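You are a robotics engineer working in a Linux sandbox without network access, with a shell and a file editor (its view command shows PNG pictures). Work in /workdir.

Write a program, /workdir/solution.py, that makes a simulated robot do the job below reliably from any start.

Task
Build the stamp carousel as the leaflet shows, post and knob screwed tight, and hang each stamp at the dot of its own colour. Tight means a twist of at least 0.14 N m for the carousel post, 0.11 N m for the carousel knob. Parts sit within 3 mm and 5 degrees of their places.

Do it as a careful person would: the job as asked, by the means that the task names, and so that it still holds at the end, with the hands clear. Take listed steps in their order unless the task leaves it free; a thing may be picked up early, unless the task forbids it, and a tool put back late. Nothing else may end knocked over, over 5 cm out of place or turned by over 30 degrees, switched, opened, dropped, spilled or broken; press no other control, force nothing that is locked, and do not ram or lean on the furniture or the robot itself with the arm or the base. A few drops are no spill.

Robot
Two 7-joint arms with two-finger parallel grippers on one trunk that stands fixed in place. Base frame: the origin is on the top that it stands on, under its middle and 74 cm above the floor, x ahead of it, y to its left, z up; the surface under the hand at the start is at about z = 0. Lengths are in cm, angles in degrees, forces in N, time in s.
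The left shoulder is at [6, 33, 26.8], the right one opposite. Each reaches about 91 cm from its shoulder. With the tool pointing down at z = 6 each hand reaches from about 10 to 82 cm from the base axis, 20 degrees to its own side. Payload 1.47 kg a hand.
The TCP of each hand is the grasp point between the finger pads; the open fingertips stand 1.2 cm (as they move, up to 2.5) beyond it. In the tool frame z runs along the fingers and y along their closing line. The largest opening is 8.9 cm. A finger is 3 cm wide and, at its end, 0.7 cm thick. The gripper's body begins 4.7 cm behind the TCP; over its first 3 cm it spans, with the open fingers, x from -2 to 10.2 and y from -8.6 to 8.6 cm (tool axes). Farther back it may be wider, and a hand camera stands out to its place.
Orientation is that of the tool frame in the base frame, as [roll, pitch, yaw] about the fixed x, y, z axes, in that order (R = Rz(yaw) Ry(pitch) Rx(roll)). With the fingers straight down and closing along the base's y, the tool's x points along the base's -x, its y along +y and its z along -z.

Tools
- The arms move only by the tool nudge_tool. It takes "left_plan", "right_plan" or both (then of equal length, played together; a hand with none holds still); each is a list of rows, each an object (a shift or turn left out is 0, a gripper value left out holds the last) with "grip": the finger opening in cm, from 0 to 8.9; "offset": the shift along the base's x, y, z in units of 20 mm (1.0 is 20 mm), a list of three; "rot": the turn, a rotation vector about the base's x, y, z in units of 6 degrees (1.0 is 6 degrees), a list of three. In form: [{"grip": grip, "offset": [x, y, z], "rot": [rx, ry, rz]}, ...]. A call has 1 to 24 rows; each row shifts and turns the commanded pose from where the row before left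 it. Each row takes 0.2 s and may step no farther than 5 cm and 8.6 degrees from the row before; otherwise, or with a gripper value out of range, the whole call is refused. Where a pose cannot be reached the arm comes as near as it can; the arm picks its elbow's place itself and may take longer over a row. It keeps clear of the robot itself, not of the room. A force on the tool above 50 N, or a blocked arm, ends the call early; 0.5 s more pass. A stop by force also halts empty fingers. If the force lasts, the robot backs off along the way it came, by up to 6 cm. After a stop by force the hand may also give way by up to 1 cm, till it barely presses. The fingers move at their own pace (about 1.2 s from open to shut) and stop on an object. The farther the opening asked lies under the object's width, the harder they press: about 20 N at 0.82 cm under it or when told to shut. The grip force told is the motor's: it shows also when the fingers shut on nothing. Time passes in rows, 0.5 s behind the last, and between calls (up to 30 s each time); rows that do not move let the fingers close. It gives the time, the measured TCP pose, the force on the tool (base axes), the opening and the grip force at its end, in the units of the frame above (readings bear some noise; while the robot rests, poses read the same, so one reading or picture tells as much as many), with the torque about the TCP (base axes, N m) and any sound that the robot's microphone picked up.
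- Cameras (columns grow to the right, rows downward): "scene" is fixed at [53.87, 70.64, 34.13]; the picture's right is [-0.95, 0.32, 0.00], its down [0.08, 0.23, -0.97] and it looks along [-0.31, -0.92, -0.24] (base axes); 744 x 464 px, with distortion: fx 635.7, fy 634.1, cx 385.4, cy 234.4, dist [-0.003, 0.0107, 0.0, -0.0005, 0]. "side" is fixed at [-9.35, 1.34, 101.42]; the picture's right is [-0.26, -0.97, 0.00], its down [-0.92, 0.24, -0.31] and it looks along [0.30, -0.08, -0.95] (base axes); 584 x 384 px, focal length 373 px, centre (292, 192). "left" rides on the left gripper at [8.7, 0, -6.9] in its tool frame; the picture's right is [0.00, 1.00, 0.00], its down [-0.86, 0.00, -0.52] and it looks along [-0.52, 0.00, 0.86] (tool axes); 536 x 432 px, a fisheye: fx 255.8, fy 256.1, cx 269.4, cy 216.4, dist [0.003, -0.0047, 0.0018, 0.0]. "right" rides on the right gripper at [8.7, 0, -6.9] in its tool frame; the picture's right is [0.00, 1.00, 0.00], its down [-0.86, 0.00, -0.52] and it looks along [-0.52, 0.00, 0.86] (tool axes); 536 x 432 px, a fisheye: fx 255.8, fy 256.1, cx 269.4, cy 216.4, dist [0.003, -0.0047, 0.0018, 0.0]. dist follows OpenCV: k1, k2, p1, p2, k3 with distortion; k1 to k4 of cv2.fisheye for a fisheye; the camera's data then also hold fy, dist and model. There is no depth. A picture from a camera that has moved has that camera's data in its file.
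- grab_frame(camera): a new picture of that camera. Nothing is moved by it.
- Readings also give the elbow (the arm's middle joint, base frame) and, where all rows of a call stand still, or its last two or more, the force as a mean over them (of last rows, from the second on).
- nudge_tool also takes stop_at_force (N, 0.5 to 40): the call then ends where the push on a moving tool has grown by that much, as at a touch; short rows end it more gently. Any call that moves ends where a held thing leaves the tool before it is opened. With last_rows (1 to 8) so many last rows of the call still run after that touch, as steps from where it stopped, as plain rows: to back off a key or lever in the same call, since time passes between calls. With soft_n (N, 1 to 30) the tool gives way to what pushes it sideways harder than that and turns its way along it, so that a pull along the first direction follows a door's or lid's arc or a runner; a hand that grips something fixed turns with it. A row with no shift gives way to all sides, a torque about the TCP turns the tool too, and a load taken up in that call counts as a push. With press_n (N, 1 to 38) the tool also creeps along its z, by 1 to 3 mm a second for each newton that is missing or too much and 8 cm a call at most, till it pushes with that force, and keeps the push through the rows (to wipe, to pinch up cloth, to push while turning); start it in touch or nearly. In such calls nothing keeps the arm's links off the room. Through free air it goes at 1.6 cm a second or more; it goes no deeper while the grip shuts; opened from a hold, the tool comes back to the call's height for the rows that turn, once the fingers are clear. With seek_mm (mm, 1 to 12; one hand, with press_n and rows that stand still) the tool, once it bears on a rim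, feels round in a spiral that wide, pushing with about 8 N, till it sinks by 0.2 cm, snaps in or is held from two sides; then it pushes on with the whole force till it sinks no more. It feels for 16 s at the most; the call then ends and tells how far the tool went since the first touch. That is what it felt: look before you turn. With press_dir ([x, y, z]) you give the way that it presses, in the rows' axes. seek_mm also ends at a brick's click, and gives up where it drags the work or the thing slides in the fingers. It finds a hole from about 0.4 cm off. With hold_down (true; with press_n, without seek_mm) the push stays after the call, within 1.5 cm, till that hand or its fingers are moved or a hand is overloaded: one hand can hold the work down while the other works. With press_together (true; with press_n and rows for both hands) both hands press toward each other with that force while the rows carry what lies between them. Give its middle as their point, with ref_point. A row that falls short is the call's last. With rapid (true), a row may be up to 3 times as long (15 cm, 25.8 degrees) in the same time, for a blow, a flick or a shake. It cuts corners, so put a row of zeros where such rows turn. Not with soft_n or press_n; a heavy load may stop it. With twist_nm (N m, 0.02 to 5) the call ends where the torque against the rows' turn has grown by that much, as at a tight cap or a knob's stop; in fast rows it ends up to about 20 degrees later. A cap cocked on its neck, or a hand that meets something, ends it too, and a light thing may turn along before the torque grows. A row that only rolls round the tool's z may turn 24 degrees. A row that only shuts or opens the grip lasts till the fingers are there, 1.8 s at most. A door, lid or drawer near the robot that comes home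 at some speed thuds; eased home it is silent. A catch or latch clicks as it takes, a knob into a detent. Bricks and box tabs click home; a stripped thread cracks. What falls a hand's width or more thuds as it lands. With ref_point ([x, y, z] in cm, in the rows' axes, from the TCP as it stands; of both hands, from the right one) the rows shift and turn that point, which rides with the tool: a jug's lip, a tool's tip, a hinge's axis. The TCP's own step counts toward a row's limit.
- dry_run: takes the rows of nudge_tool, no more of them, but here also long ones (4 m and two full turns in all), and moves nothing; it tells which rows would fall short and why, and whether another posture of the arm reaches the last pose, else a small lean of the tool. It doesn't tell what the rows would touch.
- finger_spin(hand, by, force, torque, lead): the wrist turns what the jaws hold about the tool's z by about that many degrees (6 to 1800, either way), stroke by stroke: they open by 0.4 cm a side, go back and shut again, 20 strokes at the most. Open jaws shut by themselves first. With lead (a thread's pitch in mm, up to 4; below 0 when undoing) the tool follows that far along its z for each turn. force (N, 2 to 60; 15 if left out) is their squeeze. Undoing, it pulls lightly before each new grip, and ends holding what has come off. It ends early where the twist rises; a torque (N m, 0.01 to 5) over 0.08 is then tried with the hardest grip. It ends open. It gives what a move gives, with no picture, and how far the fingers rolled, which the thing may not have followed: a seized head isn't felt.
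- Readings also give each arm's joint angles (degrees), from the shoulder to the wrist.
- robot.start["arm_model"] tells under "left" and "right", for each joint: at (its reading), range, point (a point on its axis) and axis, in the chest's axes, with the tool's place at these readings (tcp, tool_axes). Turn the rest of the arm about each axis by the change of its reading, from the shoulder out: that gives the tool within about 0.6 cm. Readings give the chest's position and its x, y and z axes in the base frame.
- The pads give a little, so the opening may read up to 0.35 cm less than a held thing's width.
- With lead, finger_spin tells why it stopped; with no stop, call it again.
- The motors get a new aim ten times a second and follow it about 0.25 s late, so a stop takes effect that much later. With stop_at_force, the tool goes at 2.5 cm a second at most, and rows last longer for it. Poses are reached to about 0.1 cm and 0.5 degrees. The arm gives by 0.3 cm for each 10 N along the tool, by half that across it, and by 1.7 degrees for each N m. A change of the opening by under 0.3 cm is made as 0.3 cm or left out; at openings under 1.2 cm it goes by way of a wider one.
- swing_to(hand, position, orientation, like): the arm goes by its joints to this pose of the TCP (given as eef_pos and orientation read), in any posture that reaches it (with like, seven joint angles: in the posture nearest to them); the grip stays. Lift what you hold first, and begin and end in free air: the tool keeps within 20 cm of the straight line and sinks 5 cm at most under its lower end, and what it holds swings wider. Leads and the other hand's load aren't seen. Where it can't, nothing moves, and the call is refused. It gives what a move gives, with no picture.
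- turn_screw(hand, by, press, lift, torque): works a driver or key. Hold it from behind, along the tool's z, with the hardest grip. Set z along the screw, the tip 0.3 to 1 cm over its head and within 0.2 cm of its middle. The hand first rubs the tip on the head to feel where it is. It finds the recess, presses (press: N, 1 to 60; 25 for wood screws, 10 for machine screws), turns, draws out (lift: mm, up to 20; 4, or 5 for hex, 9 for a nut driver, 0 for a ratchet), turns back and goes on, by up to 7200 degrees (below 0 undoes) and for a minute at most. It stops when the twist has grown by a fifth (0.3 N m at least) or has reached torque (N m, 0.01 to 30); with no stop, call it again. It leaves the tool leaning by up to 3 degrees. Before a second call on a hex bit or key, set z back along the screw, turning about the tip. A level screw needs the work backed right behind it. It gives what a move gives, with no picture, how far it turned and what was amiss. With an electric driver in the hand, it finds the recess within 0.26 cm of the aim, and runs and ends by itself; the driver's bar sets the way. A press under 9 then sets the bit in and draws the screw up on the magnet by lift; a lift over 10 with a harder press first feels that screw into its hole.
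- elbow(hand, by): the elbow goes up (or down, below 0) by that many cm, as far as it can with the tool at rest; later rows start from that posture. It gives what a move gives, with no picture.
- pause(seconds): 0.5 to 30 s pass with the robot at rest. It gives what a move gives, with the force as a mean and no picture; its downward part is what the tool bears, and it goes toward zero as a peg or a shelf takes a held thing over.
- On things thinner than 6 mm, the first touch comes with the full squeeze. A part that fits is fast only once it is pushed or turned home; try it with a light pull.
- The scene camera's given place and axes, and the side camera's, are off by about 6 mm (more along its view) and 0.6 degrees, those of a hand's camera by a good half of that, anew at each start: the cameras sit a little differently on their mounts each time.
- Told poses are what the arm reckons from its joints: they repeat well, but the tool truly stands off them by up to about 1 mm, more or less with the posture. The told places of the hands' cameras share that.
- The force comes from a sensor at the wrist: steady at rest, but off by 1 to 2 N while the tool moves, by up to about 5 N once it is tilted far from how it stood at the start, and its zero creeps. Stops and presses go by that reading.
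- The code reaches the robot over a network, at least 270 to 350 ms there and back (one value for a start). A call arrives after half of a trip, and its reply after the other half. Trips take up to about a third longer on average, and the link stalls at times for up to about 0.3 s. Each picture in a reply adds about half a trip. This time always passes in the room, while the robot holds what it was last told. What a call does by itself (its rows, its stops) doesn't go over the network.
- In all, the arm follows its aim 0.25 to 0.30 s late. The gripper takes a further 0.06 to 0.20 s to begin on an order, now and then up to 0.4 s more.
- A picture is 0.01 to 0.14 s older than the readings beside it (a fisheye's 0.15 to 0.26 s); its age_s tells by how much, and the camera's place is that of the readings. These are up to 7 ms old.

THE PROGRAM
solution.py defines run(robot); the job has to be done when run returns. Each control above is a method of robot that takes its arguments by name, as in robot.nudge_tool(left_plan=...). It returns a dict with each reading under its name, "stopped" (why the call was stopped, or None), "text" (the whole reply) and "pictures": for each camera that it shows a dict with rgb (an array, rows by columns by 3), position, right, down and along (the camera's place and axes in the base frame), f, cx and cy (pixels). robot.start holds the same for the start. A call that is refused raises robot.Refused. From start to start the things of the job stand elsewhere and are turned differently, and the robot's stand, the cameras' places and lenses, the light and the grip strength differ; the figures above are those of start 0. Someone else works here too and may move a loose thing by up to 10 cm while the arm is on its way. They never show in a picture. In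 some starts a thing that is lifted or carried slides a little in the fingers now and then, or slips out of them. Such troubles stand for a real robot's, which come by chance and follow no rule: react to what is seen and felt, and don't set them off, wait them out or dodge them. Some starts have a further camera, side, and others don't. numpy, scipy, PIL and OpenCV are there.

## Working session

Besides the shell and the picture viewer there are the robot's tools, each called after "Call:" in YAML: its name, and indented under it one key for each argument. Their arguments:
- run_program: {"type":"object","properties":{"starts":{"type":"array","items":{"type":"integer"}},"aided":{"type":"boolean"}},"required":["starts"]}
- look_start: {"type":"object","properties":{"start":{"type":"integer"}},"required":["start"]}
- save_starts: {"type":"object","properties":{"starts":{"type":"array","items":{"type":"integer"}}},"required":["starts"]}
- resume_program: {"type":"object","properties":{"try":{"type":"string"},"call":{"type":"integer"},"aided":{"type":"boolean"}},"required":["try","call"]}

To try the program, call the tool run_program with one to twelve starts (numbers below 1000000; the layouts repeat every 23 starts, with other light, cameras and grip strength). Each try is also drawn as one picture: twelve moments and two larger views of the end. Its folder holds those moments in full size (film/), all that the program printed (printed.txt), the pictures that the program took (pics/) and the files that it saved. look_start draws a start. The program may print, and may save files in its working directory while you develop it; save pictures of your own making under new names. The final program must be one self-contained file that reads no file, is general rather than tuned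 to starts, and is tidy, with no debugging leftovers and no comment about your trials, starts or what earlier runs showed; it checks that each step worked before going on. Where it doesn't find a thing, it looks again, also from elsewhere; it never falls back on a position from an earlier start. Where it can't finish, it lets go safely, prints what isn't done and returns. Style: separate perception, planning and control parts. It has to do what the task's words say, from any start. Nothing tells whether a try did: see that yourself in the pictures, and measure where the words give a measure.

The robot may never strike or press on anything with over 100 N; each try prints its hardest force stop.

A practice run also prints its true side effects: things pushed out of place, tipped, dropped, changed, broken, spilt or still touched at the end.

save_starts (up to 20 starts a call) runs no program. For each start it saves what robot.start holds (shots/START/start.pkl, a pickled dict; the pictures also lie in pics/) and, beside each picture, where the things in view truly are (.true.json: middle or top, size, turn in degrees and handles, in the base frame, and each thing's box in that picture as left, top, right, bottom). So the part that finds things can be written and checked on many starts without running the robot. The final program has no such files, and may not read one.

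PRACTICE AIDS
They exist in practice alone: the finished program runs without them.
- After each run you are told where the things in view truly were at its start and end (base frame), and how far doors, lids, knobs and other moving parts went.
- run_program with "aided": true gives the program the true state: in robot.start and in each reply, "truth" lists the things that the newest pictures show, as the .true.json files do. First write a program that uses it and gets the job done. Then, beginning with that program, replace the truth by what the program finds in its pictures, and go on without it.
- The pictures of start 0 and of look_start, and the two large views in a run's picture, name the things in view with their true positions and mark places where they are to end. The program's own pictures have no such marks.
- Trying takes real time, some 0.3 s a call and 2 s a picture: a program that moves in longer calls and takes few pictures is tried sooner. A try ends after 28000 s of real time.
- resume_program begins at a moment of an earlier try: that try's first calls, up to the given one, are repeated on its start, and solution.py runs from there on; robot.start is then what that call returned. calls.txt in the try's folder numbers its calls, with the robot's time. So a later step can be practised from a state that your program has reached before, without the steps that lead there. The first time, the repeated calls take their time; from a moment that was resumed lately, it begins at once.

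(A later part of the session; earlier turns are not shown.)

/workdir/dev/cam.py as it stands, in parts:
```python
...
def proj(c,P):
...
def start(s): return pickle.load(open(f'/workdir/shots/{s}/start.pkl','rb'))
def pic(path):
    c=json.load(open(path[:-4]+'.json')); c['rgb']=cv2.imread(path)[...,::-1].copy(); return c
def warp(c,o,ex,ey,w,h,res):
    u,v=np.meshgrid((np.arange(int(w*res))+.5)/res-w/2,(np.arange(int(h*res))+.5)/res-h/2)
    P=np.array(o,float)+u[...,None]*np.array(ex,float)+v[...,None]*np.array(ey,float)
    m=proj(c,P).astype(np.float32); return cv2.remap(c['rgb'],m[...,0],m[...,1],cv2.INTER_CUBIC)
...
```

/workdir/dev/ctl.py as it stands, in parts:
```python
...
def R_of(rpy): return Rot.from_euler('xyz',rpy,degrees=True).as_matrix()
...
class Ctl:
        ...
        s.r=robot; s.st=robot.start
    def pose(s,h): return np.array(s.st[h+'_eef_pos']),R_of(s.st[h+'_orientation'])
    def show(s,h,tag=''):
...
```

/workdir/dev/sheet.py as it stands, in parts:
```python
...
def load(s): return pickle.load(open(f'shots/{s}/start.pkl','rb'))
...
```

Call:
run_program:
  starts: [0]

```text
start 0: the program ran to its end; ended at 143 s after 94 calls; force stops 0; side effects: none; picture: runs/004_start0/film.png
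truly, at the start (base frame, cm): carousel foot middle [36.2, -13.7, 1.4], turned -167.0 degrees; spacer tube middle [50.0, -21.6, 3.1], turned 51.0 degrees; large fork disc middle [42.9, 8.7, 1.1], turned -83.0 degrees; black knob stamp middle [30.0, 7.7, 3.4], turned 59.0 degrees; yellow knob stamp middle [15.8, 18.9, 3.4], turned -64.0 degrees; blue knob stamp middle [35.1, -25.2, 3.4], turned -2.0 degrees; orange knob stamp middle [21.8, 1.6, 3.4], turned -119.0 degrees; white knob stamp middle [20.0, -36.1, 3.4], turned -61.0 degrees; green knob stamp middle [41.0, -28.3, 3.4], turned -12.0 degrees; purple knob stamp middle [21.3, -21.3, 3.4], turned -135.0 degrees; red knob stamp middle [29.3, 16.4, 3.4], turned 70.0 degrees; small fork disc middle [43.5, -39.8, 1.1], turned -89.0 degrees; pink knob stamp middle [27.0, -35.1, 3.1], turned 7.0 degrees; teal knob stamp middle [19.0, -4.3, 3.1], turned 63.0 degrees; brown knob stamp middle [27.7, -40.1, 3.1], turned -174.0 degrees; grey knob stamp middle [8.2, 1.1, 3.1], turned -20.0 degrees
truly, at the end (base frame, cm): carousel foot middle [36.2, -13.7, 1.4], turned -167.0 degrees; spacer tube middle [50.0, -21.6, 3.1], turned 51.0 degrees; large fork disc middle [42.9, 8.7, 1.1], turned -83.0 degrees; black knob stamp middle [30.0, 7.7, 3.4], turned 59.0 degrees; yellow knob stamp middle [15.8, 18.9, 3.4], turned -64.0 degrees; blue knob stamp middle [35.1, -25.2, 3.4], turned -2.0 degrees; orange knob stamp middle [21.8, 1.6, 3.4], turned -119.0 degrees; white knob stamp middle [20.0, -36.1, 3.4], turned -61.0 degrees; green knob stamp middle [41.0, -28.3, 3.4], turned -12.0 degrees; purple knob stamp middle [21.3, -21.3, 3.4], turned -135.0 degrees; red knob stamp middle [29.3, 16.4, 3.4], turned 70.0 degrees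; small fork disc middle [43.5, -39.8, 1.1], turned -89.0 degrees; pink knob stamp middle [27.0, -35.1, 3.1], turned 7.0 degrees; teal knob stamp middle [19.0, -4.3, 3.1], turned 63.0 degrees; brown knob stamp middle [27.7, -40.1, 3.1], turned -174.0 degrees; grey knob stamp middle [8.2, 1.1, 3.1], turned -20.0 degrees
2, -0.5] M [-0.03, 0.12, 0.0] gap 8.89 0.0 q [-93.0, -115.3, 59.3, 125.2, 85.5, 149.3, 175.5] None
move right t 108.9 [36.17, -14.3, 12.02] [-172.8, -20.6, 146.0] F [0.4, 0.7, -0.1] M [-0.09, 0.08, 0.03] gap 8.89 0.0 q [-92.9, -115.2, 59.1, 125.2, 85.2, 149.4, 175.5] None
move right t 110.0 [36.42, -13.48, 12.73] [-173.1, -19.6, 147.6] F [0.4, 0.5, -0.2] M [-0.07, 0.08, 0.02] gap 8.89 0.0 q [-93.6, -115.7, 56.9, 123.9, 85.8, 150.3, 175.5] None
move right t 111.2 [36.63, -12.74, 13.0] [-174.0, -19.2, 149.9] F [0.4, 0.1, -0.3] M [-0.02, 0.09, 0.0] gap 8.89 0.1 q [-92.9, -115.2, 56.6, 123.4, 86.6, 149.7, 175.3] None
move right t 112.8 [36.63, -12.72, 13.07] [-173.5, -19.1, 149.8] F [0.3, 0.2, -0.1] M [-0.03, 0.06, 0.0] gap 8.89 0.0 q [-93.0, -115.1, 56.4, 123.0, 86.2, 149.7, 175.3] None
move right t 114.4 [36.63, -12.73, 13.07] [-173.5, -19.1, 149.7] F [0.7, 0.2, -0.4] M [-0.03, 0.13, 0.0] gap 8.89 0.0 q [-93.0, -115.1, 56.4, 123.0, 86.2, 149.7, 175.3] None
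move right t 116.1 [36.63, -12.73, 13.07] [-173.5, -19.1, 149.7] F [0.3, 0.2, -0.2] M [-0.02, 0.07, 0.0] gap 8.89 0.0 q [-93.0, -115.1, 56.4, 123.0, 86.2, 149.7, 175.3] None
move right t 121.4 [42.87, 8.83, 15.88] [179.7, 0.3, -59.6] F [0.2, -0.1, -0.2] M [0.01, 0.03, -0.01] gap 8.89 0.1 q [-79.2, -94.2, 66.0, 95.8, 92.2, 114.7, 66.0] None
move right t 124.4 [42.89, 8.63, 16.01] [-179.9, 0.1, 0.0] F [0.8, 0.3, -0.4] M [-0.04, 0.14, -0.01] gap 8.89 0.1 q [-79.3, -95.0, 65.1, 96.3, 92.7, 115.3, 6.2] None
move right t 127.7 [42.82, 8.7, 15.95] [-180.0, -0.1, 90.0] F [0.5, 0.5, -0.1] M [-0.07, 0.1, -0.01] gap 8.89 0.1 q [-79.8, -96.5, 63.8, 96.4, 94.2, 116.7, -83.6] None
move right t 131.1 [42.97, 8.69, 16.01] [-180.0, -0.1, 179.8] F [0.2, -0.1, 0.0] M [0.01, 0.06, -0.01] gap 8.89 0.1 q [-80.9, -97.7, 62.5, 96.0, 95.6, 118.2, -173.4] None
move right t 133.0 [46.85, 8.7, 9.95] [-179.8, -30.7, 179.9] F [0.3, 0.4, 0.3] M [-0.07, 0.04, 0.02] gap 8.89 0.0 q [-111.9, -87.1, 79.4, 56.1, 101.3, 130.2, -164.5] None
move right t 135.0 [46.76, 8.66, 17.87] [-179.9, -31.1, 180.0] F [0.4, 0.4, -0.3] M [-0.05, 0.1, 0.01] gap 8.89 0.0 q [-116.9, -78.8, 79.3, 47.0, 99.7, 135.2, -159.5] None
move right t 139.1 [38.88, 8.72, 9.77] [179.8, 14.1, -179.9] F [0.1, 0.0, 0.0] M [0.0, 0.04, -0.01] gap 8.89 0.0 q [-73.8, -27.4, 126.8, 121.1, 17.3, 34.8, -136.0] None
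move right t 142.0 [44.4, 7.28, 7.69] [-179.9, -16.4, 134.8] F [0.4, 0.3, -0.1] M [-0.06, 0.07, 0.01] gap 8.89 0.1 q [-102.5, -36.8, 136.4, 103.1, 48.2, 61.1, -124.1] None
```

```bash
cd /workdir; cut -c1-200 runs/004_start0/printed.txt | sed 's/F \[.*gap//' | sed -n 1,48p; cd dev; python3 -c "
from cam import *
L=pickle.load(open('../runs/004_start0/log.pkl','rb'))
print([(i,l[0]) for i,l in enumerate(L)])
ims=[l[3]['rgb'][...,::-1] for l in L if l[0] in('stamp','post','foot','knob')]
ims=[cv2.resize(i[20:330,110:430],None,fx=1.5,fy=1.5,interpolation=cv2.INTER_CUBIC) for i in ims][:8]
cv2.imwrite('../v/a.png',np.vstack([np.hstack(ims[:4]),np.hstack(ims[4:8])]))
ims=[]
for tag,h,st,c in L:
    if tag=='grip':
        u,v=proj(c,np.array(st['left_eef_pos'])).astype(int); print(u,v,np.linalg.norm(c['position']-st['left_eef_pos']))
        ims.append(c['rgb'][:,max(0,u-190):max(0,u-190)+380,::-1])
cv2.imwrite('../v/b.png',np.hstack(ims))
"
```

```text
move left t 1.6 [42.84, 8.7, 16.06] [-180.0, 0.0, 179.9]  8.89 0.1 q [22.4, -0.5, 11.0, 129.3, 0.1, 51.3, -146.8] None
move left t 4.7 [42.95, 8.67, 15.9] [179.8, 0.0, -120.0]  8.89 0.0 q [22.0, -0.1, 11.4, 129.0, 0.0, 51.3, -86.6] None
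move left t 7.7 [42.88, 8.69, 16.03] [-179.7, 0.1, -59.9]  8.89 0.0 q [21.7, -0.5, 11.8, 129.3, -0.3, 51.1, -26.2] None
move left t 10.8 [42.86, 8.7, 16.02] [180.0, -0.1, 0.0]  8.89 0.1 q [21.2, -0.5, 12.2, 129.3, 0.0, 51.1, 33.4] None
move left t 13.8 [42.85, 8.7, 16.0] [180.0, -0.2, 59.9]  8.89 0.1 q [20.7, -0.4, 12.7, 129.3, -0.1, 51.2, 93.5] None
move left t 16.9 [42.98, 8.69, 16.03] [179.8, 0.1, 120.2]  8.89 0.1 q [20.2, -0.5, 13.1, 129.3, 0.0, 50.9, 153.6] None
move left t 21.6 [42.95, 8.69, 16.03] [-180.0, 0.3, -0.3]  8.89 0.0 q [20.2, -0.2, 13.1, 128.9, 0.3, 51.5, 32.8] None
move left t 24.9 [42.97, 8.68, 16.03] [180.0, 0.0, -89.7]  8.89 0.1 q [20.2, -0.4, 13.1, 129.2, 0.1, 51.1, -56.4] None
move left t 26.6 [42.85, 12.58, 9.93] [180.0, -31.1, -90.1]  8.89 0.0 q [15.2, 0.5, 4.0, 143.9, 53.5, 37.4, -115.0] None
move left t 30.4 [46.8, 8.74, 9.94] [-179.8, -31.1, 179.7]  8.89 0.1 q [18.7, 32.2, 7.1, 94.6, 9.3, 81.9, -158.2] None
move left t 32.4 [46.87, 8.72, 17.92] [179.8, -30.6, -179.3]  8.89 0.1 q [17.8, 26.5, 8.1, 89.6, 9.4, 91.8, -155.4] None
move left t 35.0 [38.87, 8.66, 9.86] [179.8, 14.0, 179.9]  8.89 0.2 q [24.7, -4.3, 13.9, 149.3, -18.7, 25.2, -125.1] None
move left t 38.0 [44.35, 10.18, 7.6] [-179.8, -16.2, -135.2]  8.89 0.1 q [16.7, 13.2, 8.3, 127.8, 18.7, 46.2, -124.1] None
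move left t 40.8 [34.92, 10.0, 22.01] [179.9, 0.2, 179.8]  8.89 0.1 q [26.9, -19.2, 10.8, 137.3, 3.8, 61.5, -145.0] None
move left t 45.6 [30.2, 7.61, 8.7] [-179.5, 18.9, -30.4]  8.89 0.0 q [18.2, 5.2, 26.1, 135.0, 2.1, 58.8, 12.7] None
move left t 49.5 [34.98, 9.99, 22.05] [179.8, -0.3, -120.4]  8.89 0.1 q [22.9, -19.2, 14.2, 136.9, 5.6, 62.0, -86.8] None
move left t 51.3 [28.97, 15.38, 9.33] [-179.9, 19.0, -110.1]  8.89 0.0 q [19.3, -16.8, 29.6, 156.8, -11.9, 47.2, -54.1] None
move left t 53.8 [34.97, 14.99, 25.0] [180.0, 0.2, -120.0]  8.89 0.0 q [21.4, -26.4, 9.2, 138.2, 4.2, 67.9, -92.0] None
move left t 56.1 [42.06, 34.02, 19.98] [-179.9, -0.1, -107.9]  8.89 0.0 q [8.3, -19.6, -9.4, 141.2, -3.6, 58.1, -106.5] None
grip left t 57.2 [42.07, 34.03, 19.98] [-179.9, 0.0, -107.9]  8.89 0.1 q [8.3, -19.6, -9.4, 141.2, -3.6, 58.0, -106.5] None
move left t 59.5 [41.91, 33.94, 19.96] [-179.9, 0.0, -107.9]  8.89 0.2 q [8.4, -19.9, -9.3, 141.5, -3.6, 58.1, -106.4] None
grip left t 61.6 [41.95, 33.94, 19.97] [179.7, 0.0, -107.9]  2.13 0.0 q [8.4, -19.5, -9.3, 141.1, -3.7, 58.5, -106.3] None
move left t 66.0 [41.98, 34.08, 20.03] [-179.8, 0.2, -18.2]  2.13 0.0 q [-4.3, -19.3, 2.6, 141.1, 0.7, 58.3, -20.5] None
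grip left t 67.1 [41.99, 34.07, 20.04] [-179.8, 0.2, -18.4]  2.13 0.1 q [-4.3, -19.3, 2.5, 141.1, 0.7, 58.3, -20.6] None
move left t 69.5 [41.99, 34.07, 20.01] [-179.8, -0.3, -17.8]  2.13 0.1 q [-4.3, -19.7, 2.5, 141.6, 0.9, 57.8, -20.3] None
grip left t 71.6 [41.94, 33.99, 19.97] [179.7, -0.3, -17.8]  8.85 0.0 q [-4.2, -19.6, 2.3, 141.5, 1.3, 57.9, -20.6] None
move left t 76.1 [42.08, 34.01, 19.9] [180.0, 0.1, 72.3]  8.85 0.2 q [-19.2, -19.9, 16.4, 141.0, 6.6, 58.3, 65.1] None
grip left t 78.3 [42.1, 34.01, 19.91] [-180.0, 0.1, 72.1]  2.05 0.1 q [-19.1, -19.8, 16.4, 141.0, 6.6, 58.3, 65.0] None
move left t 84.7 [34.94, 40.15, 30.01] [179.9, -0.1, -90.3]  8.85 0.2 q [9.9, -37.9, -17.7, 136.5, -10.8, 80.3, -92.7] None
move right t 87.3 [35.99, -13.94, 25.98] [-179.8, -0.1, 180.0]  8.89 0.1 q [-50.0, -59.6, 56.7, 130.2, 46.0, 92.0, 169.7] None
move right t 89.1 [48.19, -5.85, 23.72] [179.9, 13.9, 179.9]  8.89 0.1 q [-64.9, -60.0, 75.2, 116.9, 58.3, 74.5, 174.7] None
move right t 91.2 [42.18, -5.84, 17.89] [-180.0, 24.2, -179.9]  8.89 0.1 q [-45.2, -71.2, 76.5, 137.6, 69.5, 60.7, 175.3] None
move right t 93.5 [36.06, -13.96, 26.09] [-180.0, 0.2, 180.0]  8.89 0.0 q [-49.4, -58.9, 56.4, 130.4, 45.6, 91.4, 170.1] None
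move right t 95.5 [36.08, -13.67, 7.42] [-179.9, 8.7, 180.0]  8.89 0.0 q [-45.4, -66.1, 84.3, 150.6, 75.3, 63.6, 164.6] None
move right t 98.1 [40.1, -13.69, 6.18] [179.9, -30.8, -179.8]  8.89 0.0 q [-95.0, -56.3, 104.8, 113.0, 53.2, 95.2, 164.0] None
move right t 100.6 [36.71, -13.88, 11.58] [-174.0, -20.6, 148.0]  8.89 0.0 q [-93.0, -115.5, 59.5, 124.9, 87.4, 149.1, 175.3] None
move right t 101.7 [36.56, -13.97, 11.66] [-173.4, -20.8, 147.2]  8.89 0.1 q [-93.1, -115.4, 59.5, 124.7, 86.8, 149.2, 175.6] None
move right t 102.9 [36.46, -14.05, 11.78] [-173.4, -20.8, 147.2]  8.89 0.0 q [-93.0, -115.3, 59.4, 124.9, 86.4, 149.3, 175.3] None
move right t 104.6 [36.41, -14.16, 11.77] [-173.4, -20.8, 146.7]  8.89 0.0 q [-93.0, -115.3, 59.5, 125.2, 86.3, 149.2, 175.5] None
move right t 106.2 [36.3, -14.22, 11.84] [-173.4, -20.8, 146.7]  8.89 0.0 q [-92.9, -115.3, 59.4, 125.4, 86.0, 149.3, 175.2] None
move right t 107.8 [36.26, -14.34, 11.93] [-172.8, -20.6, 146.0]  8.89 0.0 q [-93.0, -115.3, 59.3, 125.2, 85.5, 149.3, 175.5] None
move right t 108.9 [36.17, -14.3, 12.02] [-172.8, -20.6, 146.0]  8.89 0.0 q [-92.9, -115.2, 59.1, 125.2, 85.2, 149.4, 175.5] None
move right t 110.0 [36.42, -13.48, 12.73] [-173.1, -19.6, 147.6]  8.89 0.0 q [-93.6, -115.7, 56.9, 123.9, 85.8, 150.3, 175.5] None
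move right t 111.2 [36.63, -12.74, 13.0] [-174.0, -19.2, 149.9]  8.89 0.1 q [-92.9, -115.2, 56.6, 123.4, 86.6, 149.7, 175.3] None
move right t 112.8 [36.63, -12.72, 13.07] [-173.5, -19.1, 149.8]  8.89 0.0 q [-93.0, -115.1, 56.4, 123.0, 86.2, 149.7, 175.3] None
move right t 114.4 [36.63, -12.73, 13.07] [-173.5, -19.1, 149.7]  8.89 0.0 q [-93.0, -115.1, 56.4, 123.0, 86.2, 149.7, 175.3] None
move right t 116.1 [36.63, -12.73, 13.07] [-173.5, -19.1, 149.7]  8.89 0.0 q [-93.0, -115.1, 56.4, 123.0, 86.2, 149.7, 175.3] None
move right t 121.4 [42.87, 8.83, 15.88] [179.7, 0.3, -59.6]  8.89 0.1 q [-79.2, -94.2, 66.0, 95.8, 92.2, 114.7, 66.0] None
[(0, 'cal'), (1, 'cal'), (2, 'cal'), (3, 'cal'), (4, 'cal'), (5, 'cal'), (6, 'cal'), (7, 'cal'), (8, 'cal'), (9, 'cal'), (10, 'cal'), (11, 'stamp'), (12, 'stamp'), (13, 'grip'), (14, 'own'), (15, 'grip'), (16, 'own'), (17, 'grip'), (18, 'own'), (19, 'grip'), (20, 'own'), (21, 'grip'), (22, 'own'), (23, 'post'), (24, 'post'), (25, 'foot'), (26, 'foot'), (27, 'knob'), (28, 'knob'), (29, 'stamp'), (30, 'cal'), (31, 'cal'), (32, 'cal'), (33, 'cal'), (34, 'cal'), (35, 'cal'), (36, 'cal'), (37, 'cal'), (38, 'cal')]
376 302 40.98480938103775
378 302 41.103308869238255
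378 302 40.95152500212904
378 302 41.06157571258073
376 303 41.01826666254926
```

View /workdir/v/a.png

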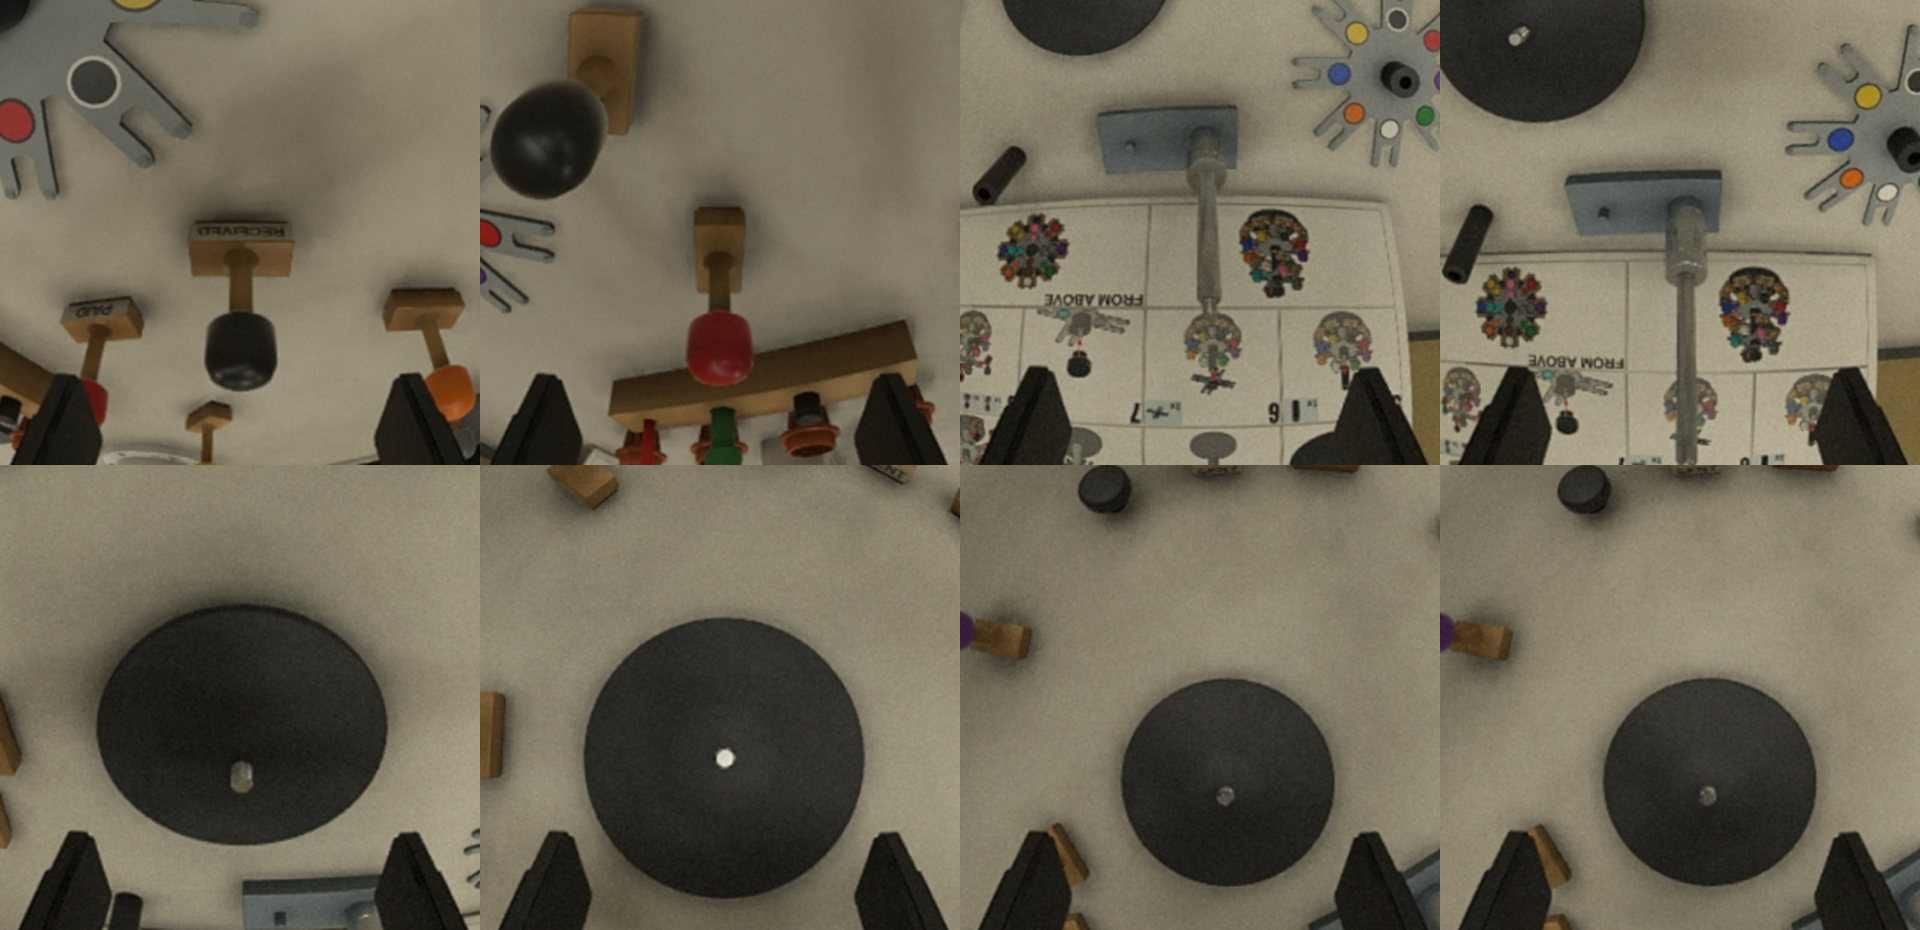

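View /workdir/v/b.png

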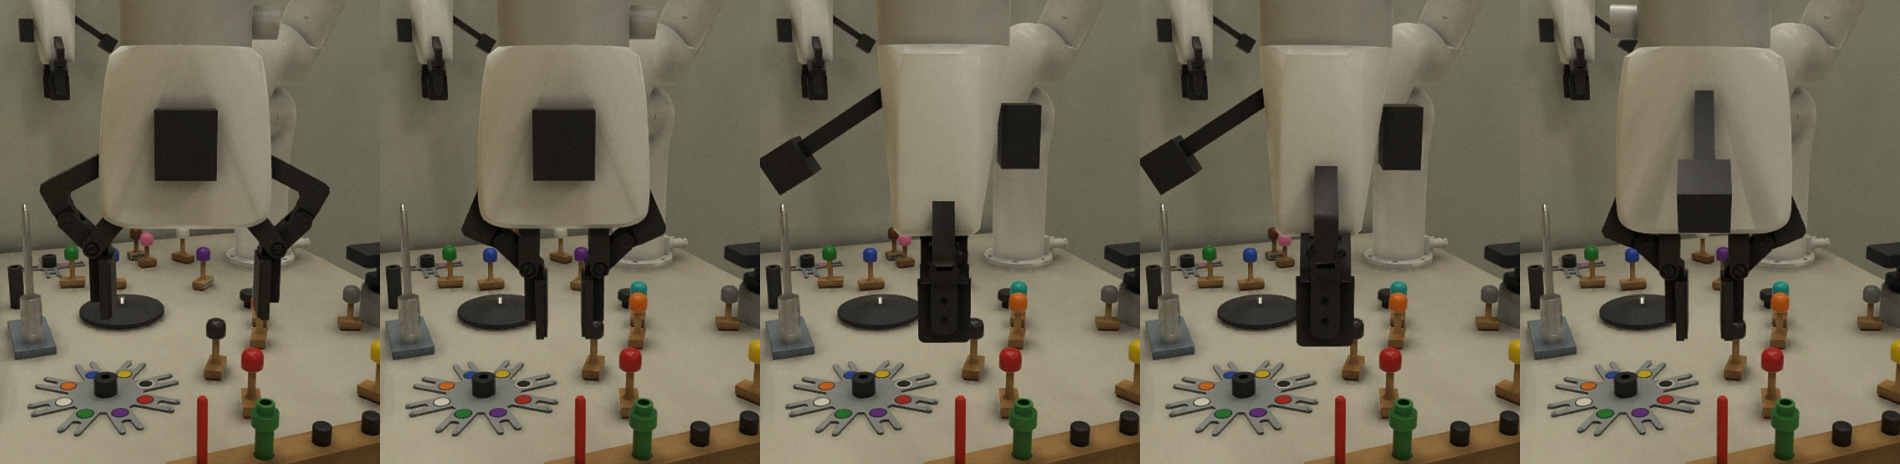

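```bash
cd /workdir/dev; cat > cal1.py <<'E'
from cam import *
from ctl import *
from scipy.optimize import least_squares
np.set_printoptions(precision=3,suppress=True,linewidth=150)
L=pickle.load(open('../runs/004_start0/log.pkl','rb'))
def fix(c,x):
    A=np.array([c['right'],c['down'],c['along']]); u,_,v=np.linalg.svd(A); A=u@v
    B=Rot.from_rotvec(x[3:6],degrees=True).as_matrix()@A
    d=dict(c); d['position']=c['position']+x[:3]@A; d['right'],d['down'],d['along']=B; return d
def dots(p,r=4.7,z=.3):
    a=np.radians(p[2]+45*np.arange(8)); return np.stack([p[0]+r*np.cos(a),p[1]+r*np.sin(a),z+0*a],1)
def find(c,P):
    res=40; im=warp(c,P,[1,0,0],[0,1,0],3,3,res).astype(np.float32)
    best=None
    g=np.sqrt(sum(cv2.Sobel(cv2.GaussianBlur(im[...,k],(0,0),2),cv2.CV_32F,1,0)**2+cv2.Sobel(cv2.GaussianBlur(im[...,k],(0,0),2),cv2.CV_32F,0,1)**2 for k in range(3)))
    y,x=np.mgrid[-40:41,-40:41]; k=np.exp(-((np.hypot(x,y)/res-.78)/.08)**2).astype(np.float32)
    s=cv2.matchTemplate(g,k,cv2.TM_CCOEFF_NORMED); _,m,_,(i,j)=cv2.minMaxLoc(s)
    if m<.6 or not(0<i<s.shape[1]-1 and 0<j<s.shape[0]-1): return None
    sub=lambda a,b,c:.5*(a-c)/(a-2*b+c)
    return proj(c,P+[(i+sub(*s[j,i-1:i+2])+40.5)/res-1.5,(j+sub(*s[j-1:j+2,i])+40.5)/res-1.5,0])
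X={}
for hand in ('left','right'):
    V=[l[3] for l in L if l[0]=='cal' and l[1]==hand]
    x=np.array([0,0,0,0,0,0,42.9,8.7,-83,4.7,.3])
    for it in range(3):
        obs=[(i,k,find(fix(c,x),P)) for i,c in enumerate(V) for k,P in enumerate(dots(x[6:9],x[9],x[10]))]
        obs=[o for o in obs if o[2] is not None]
        def f(x):
            C=[fix(c,x) for c in V]; P=dots(x[6:9],x[9],x[10]); return np.concatenate([proj(C[i],P[k])-uv for i,k,uv in obs])
        r=least_squares(f,x,loss='soft_l1',f_scale=.5); x=r.x
    print(hand,len(obs),x,r.fun.std())
    R=r.fun.reshape(-1,2); I=np.array([o[0] for o in obs])
    for i in range(len(V)): print(i,(I==i).sum(),R[I==i].mean(0),R[I==i].std(0))
    X[hand]=x
pickle.dump(X,open('cal0.pkl','wb'))
for tag,h,st,c in L[:8]:
    R=R_of(st[h+'_orientation']); print(R.T@(c['position']-st[h+'_eef_pos']), R.T@c['along'], R.T@c['right'])
E
python3 cal1.py
```

```text
left 34 [  0.136  -0.253   0.543  -0.122  -0.141  -0.446  42.733   8.695 -83.299   4.566   0.328] 0.23657545120252205
0 3 [ 0.187 -0.053] [0.016 0.096]
1 3 [-0.128 -0.223] [0.037 0.122]
2 3 [-0.295 -0.193] [0.036 0.052]
3 3 [ 0.133 -0.128] [0.042 0.071]
4 3 [-0.018  0.173] [0.031 0.057]
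5 3 [0.08  0.434] [0.046 0.028]
6 3 [-0.128  0.448] [0.043 0.028]
7 4 [ 0.073 -0.406] [0.112 0.109]
8 3 [0.075 0.019] [0.008 0.059]
9 3 [-0.313  0.079] [0.051 0.193]
10 3 [0.287 0.056] [0.13 0.05]
right 28 [  0.006  -0.072   0.067   0.186   0.317   0.361  42.8     8.745 -82.751   4.55    0.287] 0.1591139814607923
0 3 [0.027 0.109] [0.036 0.027]
1 3 [-0.015 -0.064] [0.067 0.053]
2 3 [-0.013 -0.013] [0.066 0.044]
3 3 [-0.013 -0.003] [0.067 0.053]
4 3 [-0.138 -0.073] [0.057 0.131]
5 4 [ 0.004 -0.236] [0.032 0.14 ]
6 3 [-0.021  0.15 ] [0.051 0.066]
7 3 [ 0.359 -0.036] [0.174 0.122]
8 3 [-0.124  0.238] [0.051 0.078]
[ 8.63  -0.095 -7.07 ] [-0.515  0.001  0.857] [-0.001  1.    -0.002]
[ 8.65  -0.073 -7.11 ] [-0.518 -0.     0.856] [-0.002  1.    -0.001]
[ 8.632 -0.054 -7.105] [-0.517  0.     0.856] [-0.     1.    -0.001]
[ 8.642 -0.05  -7.055] [-0.518 -0.002  0.855] [-0.003  1.     0.001]
[ 8.634 -0.043 -7.08 ] [-0.517 -0.002  0.856] [-0.002  1.     0.001]
[ 8.658 -0.101 -7.046] [-0.517 -0.003  0.856] [-0.003  1.     0.001]
[ 8.626 -0.117 -7.059] [-0.518  0.002  0.856] [ 0.002  1.    -0.001]
[ 8.628 -0.094 -7.081] [-0.517 -0.     0.856] [0.001 1.    0.001]
```

```bash
cd /workdir/dev; cat >> cam.py <<'E'
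def fix(c,x):
    from scipy.spatial.transform import Rotation as Rot
    A=np.array([c['right'],c['down'],c['along']]); u,_,v=np.linalg.svd(A); A=u@v
    B=Rot.from_rotvec(x[3:6],degrees=True).as_matrix()@A
    d=dict(c); d['position']=np.array(c['position'])+np.array(x[:3])@A; d['right'],d['down'],d['along']=B; return d
def grid(c,o,ex,ey,w,h,res,gain=1.3,step=1.):
    "rectified view, BGR, with ticks; ey is the picture's down"
    im=np.clip(warp(c,o,ex,ey,w,h,res)[...,::-1]*gain,0,255).astype(np.uint8).copy()
    for u in np.arange(-int(w/2/step),int(w/2/step)+1)*step:
        for v in np.arange(-int(h/2/step),int(h/2/step)+1)*step:
            cv2.circle(im,(int((u+w/2)*res),int((v+h/2)*res)),2 if u==0 or v==0 else 1,(255,255,0),-1)
    return im
def sideview(c,P,w,h,res,**k):
    d=np.array(P)-c['position']; d[2]=0; d/=np.linalg.norm(d)
    return grid(c,P,np.cross(d,[0,0,1]),[0,0,-1],w,h,res,**k)
def hs(ims):
    H=max(i.shape[0] for i in ims); return np.hstack([np.pad(i,((0,H-i.shape[0]),(0,0),(0,0))) for i in ims])
def vs(ims):
    W=max(i.shape[1] for i in ims); return np.vstack([np.pad(i,((0,0),(0,W-i.shape[1]),(0,0))) for i in ims])
E
python3 -c "
from cam import *
from ctl import *
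L=pickle.load(open('../runs/004_start0/log.pkl','rb')); X=pickle.load(open('cal0.pkl','rb'))
C=[fix(l[3],X[l[1]]) if l[0]!='grip' else l[3] for l in L]
d='../runs/003_start0/pics/'
a=np.radians(-83.2); ex=[np.cos(a),np.sin(a),0]; ey=[np.sin(a),-np.cos(a),0]
i1=grid(fix(pic(d+'035_left.png'),X['left']),[42.75,8.7,.3],ex,ey,18,18,50,gain=1.5)
a=np.radians(-89); ex=[np.cos(a),np.sin(a),0]; ey=[np.sin(a),-np.cos(a),0]
i2=grid(fix(pic(d+'030_right.png'),X['right']),[43.5,-39.8,.3],ex,ey,14,14,50,gain=1.5)
cv2.imwrite('../v/a.png',hs([i1,i2]))
S=start(0)['pictures']['scene']
ims=[sideview(C[11],[30,7.7,3],6,10,60,gain=1.7),sideview(C[12],[29.3,16.4,3],5,10,60,gain=1.7),sideview(C[25],[36.2,-13.7,2],14,10,60,gain=2.2)]
im2=[]
for k in (15,17):
    st=L[k][2]; im2.append(sideview(C[k],np.array(st['left_eef_pos'])+[0,0,7],22,22,30))
im2.append(sideview(C[24],[49.4,-5.8,10],6,22,30))
cv2.imwrite('../v/b.png',vs([hs(ims),hs(im2)]))
"
```

```text
(no output)
```

View /workdir/v/a.png

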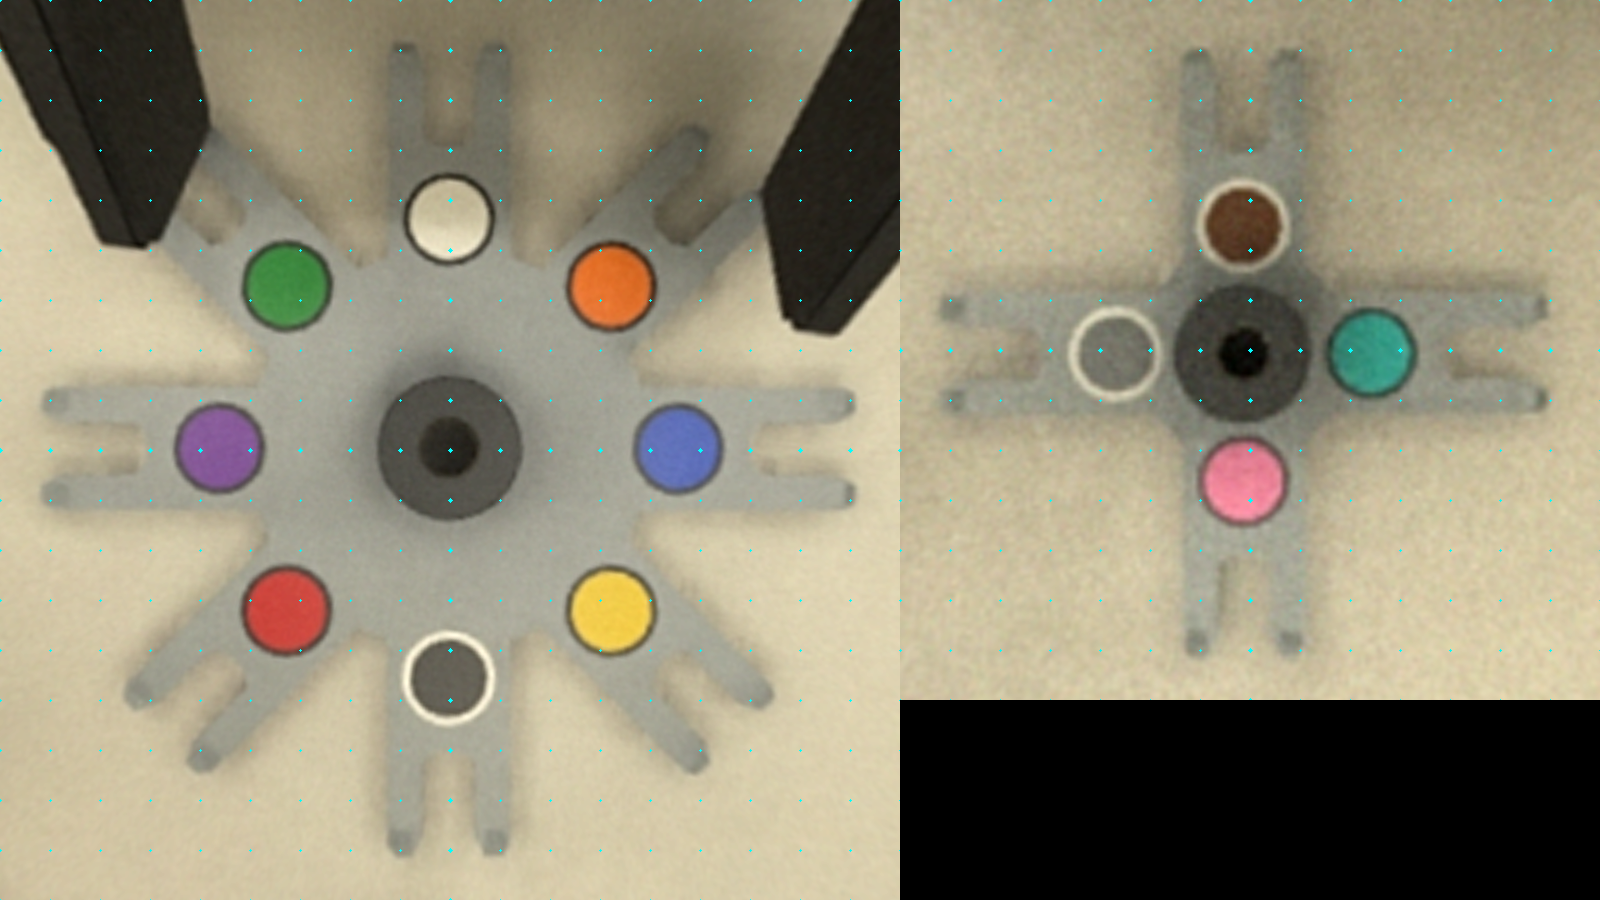

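View /workdir/v/b.png

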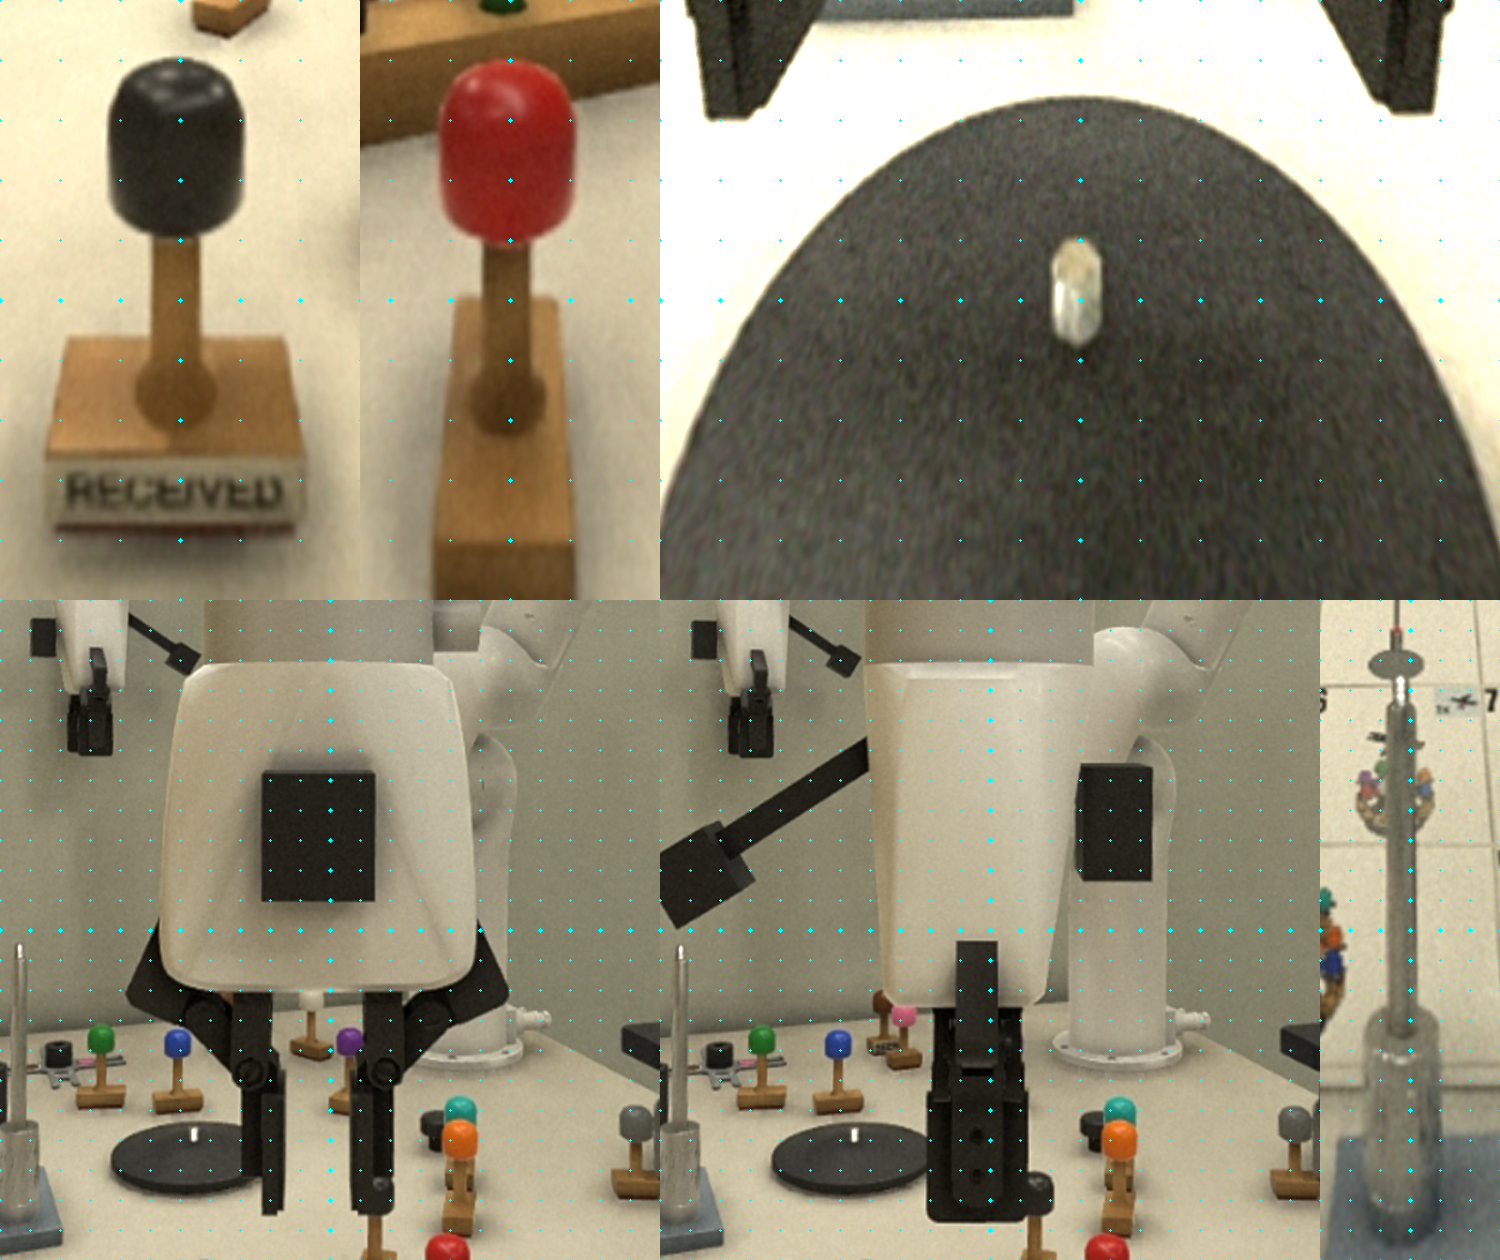

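```bash
cd /workdir
cd dev; cat > kin0.py <<'E'
from cam import *
from ctl import *
np.set_printoptions(precision=2,suppress=True,linewidth=150)
for s in (0,5):
  d=start(s)
  for h in ('left','right'):
    m=d['arm_model'][h]; P=np.array(m['point']); A=np.array(m['axis']); tcp=np.array(m['tcp']); T=np.array(m['tool_axes'])
    for i in range(7):
        R=Rot.from_rotvec(-A[i]*m['at'][i],degrees=True).as_matrix()
        P[i+1:]=(P[i+1:]-P[i])@R.T+P[i]; A[i+1:]=A[i+1:]@R.T; tcp=R@(tcp-P[i])+P[i]; T=T@R.T
    print(h,m['range']); print(np.hstack([P,A])); print(tcp,T.ravel())
E
python3 kin0.py
```

```text
left [[-175.0, 175.0], [-116.0, 118.0], [-175.0, 175.0], [-3.0, 181.0], [-175.0, 175.0], [-95.0, 178.0], [-175.0, 175.0]]
[[ 6.   33.    0.    0.    0.   -1.  ]
 [ 6.   33.    0.    0.    1.    0.  ]
 [ 6.   33.   29.3  -0.    0.   -1.  ]
 [11.26 33.   29.31  0.    1.    0.  ]
 [ 3.51 33.   63.56 -0.    0.   -1.  ]
 [ 3.51 33.   63.56  0.    1.    0.  ]
 [-4.08 33.   73.25 -0.    0.   -1.  ]]
[-4.08 33.01 88.23] [-1.  0.  0. -0. -1. -0.  0. -0.  1.]
right [[-175.0, 175.0], [-116.0, 118.0], [-175.0, 175.0], [-3.0, 181.0], [-175.0, 175.0], [-95.0, 178.0], [-175.0, 175.0]]
[[  6.   -33.     0.     0.     0.     1.  ]
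 [  6.   -33.     0.     0.     1.     0.  ]
 [  6.   -33.    29.3    0.    -0.     1.  ]
 [ 11.25 -33.    29.3    0.     1.    -0.  ]
 [  3.49 -33.    63.56  -0.    -0.     1.  ]
 [  3.49 -33.    63.56   0.     1.    -0.  ]
 [ -4.1  -33.    73.26  -0.    -0.     1.  ]]
[ -4.1  -33.    88.24] [-1.  0. -0. -0. -1. -0. -0. -0.  1.]
left [[-175.0, 175.0], [-116.0, 118.0], [-175.0, 175.0], [-3.0, 181.0], [-175.0, 175.0], [-95.0, 178.0], [-175.0, 175.0]]
[[ 6.   33.    0.    0.    0.   -1.  ]
 [ 6.   33.    0.    0.    1.    0.  ]
 [ 6.   33.   29.3  -0.   -0.   -1.  ]
 [11.25 33.   29.31  0.    1.    0.  ]
 [ 3.5  32.99 63.56  0.   -0.   -1.  ]
 [ 3.5  32.99 63.56  0.    1.    0.  ]
 [-4.1  33.   73.26  0.    0.   -1.  ]]
[-4.1  33.   88.23] [-1.  0. -0. -0. -1. -0. -0. -0.  1.]
right [[-175.0, 175.0], [-116.0, 118.0], [-175.0, 175.0], [-3.0, 181.0], [-175.0, 175.0], [-95.0, 178.0], [-175.0, 175.0]]
[[  6.   -33.     0.     0.     0.     1.  ]
 [  6.   -33.     0.     0.     1.     0.  ]
 [  6.   -33.    29.3   -0.    -0.     1.  ]
 [ 11.25 -33.    29.3    0.     1.     0.  ]
 [  3.5  -33.    63.55   0.     0.     1.  ]
 [  3.5  -33.    63.55   0.     1.    -0.  ]
 [ -4.11 -33.    73.25   0.     0.     1.  ]]
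[ -4.11 -33.    88.23] [-1.  0.  0. -0. -1.  0.  0.  0.  1.]
```

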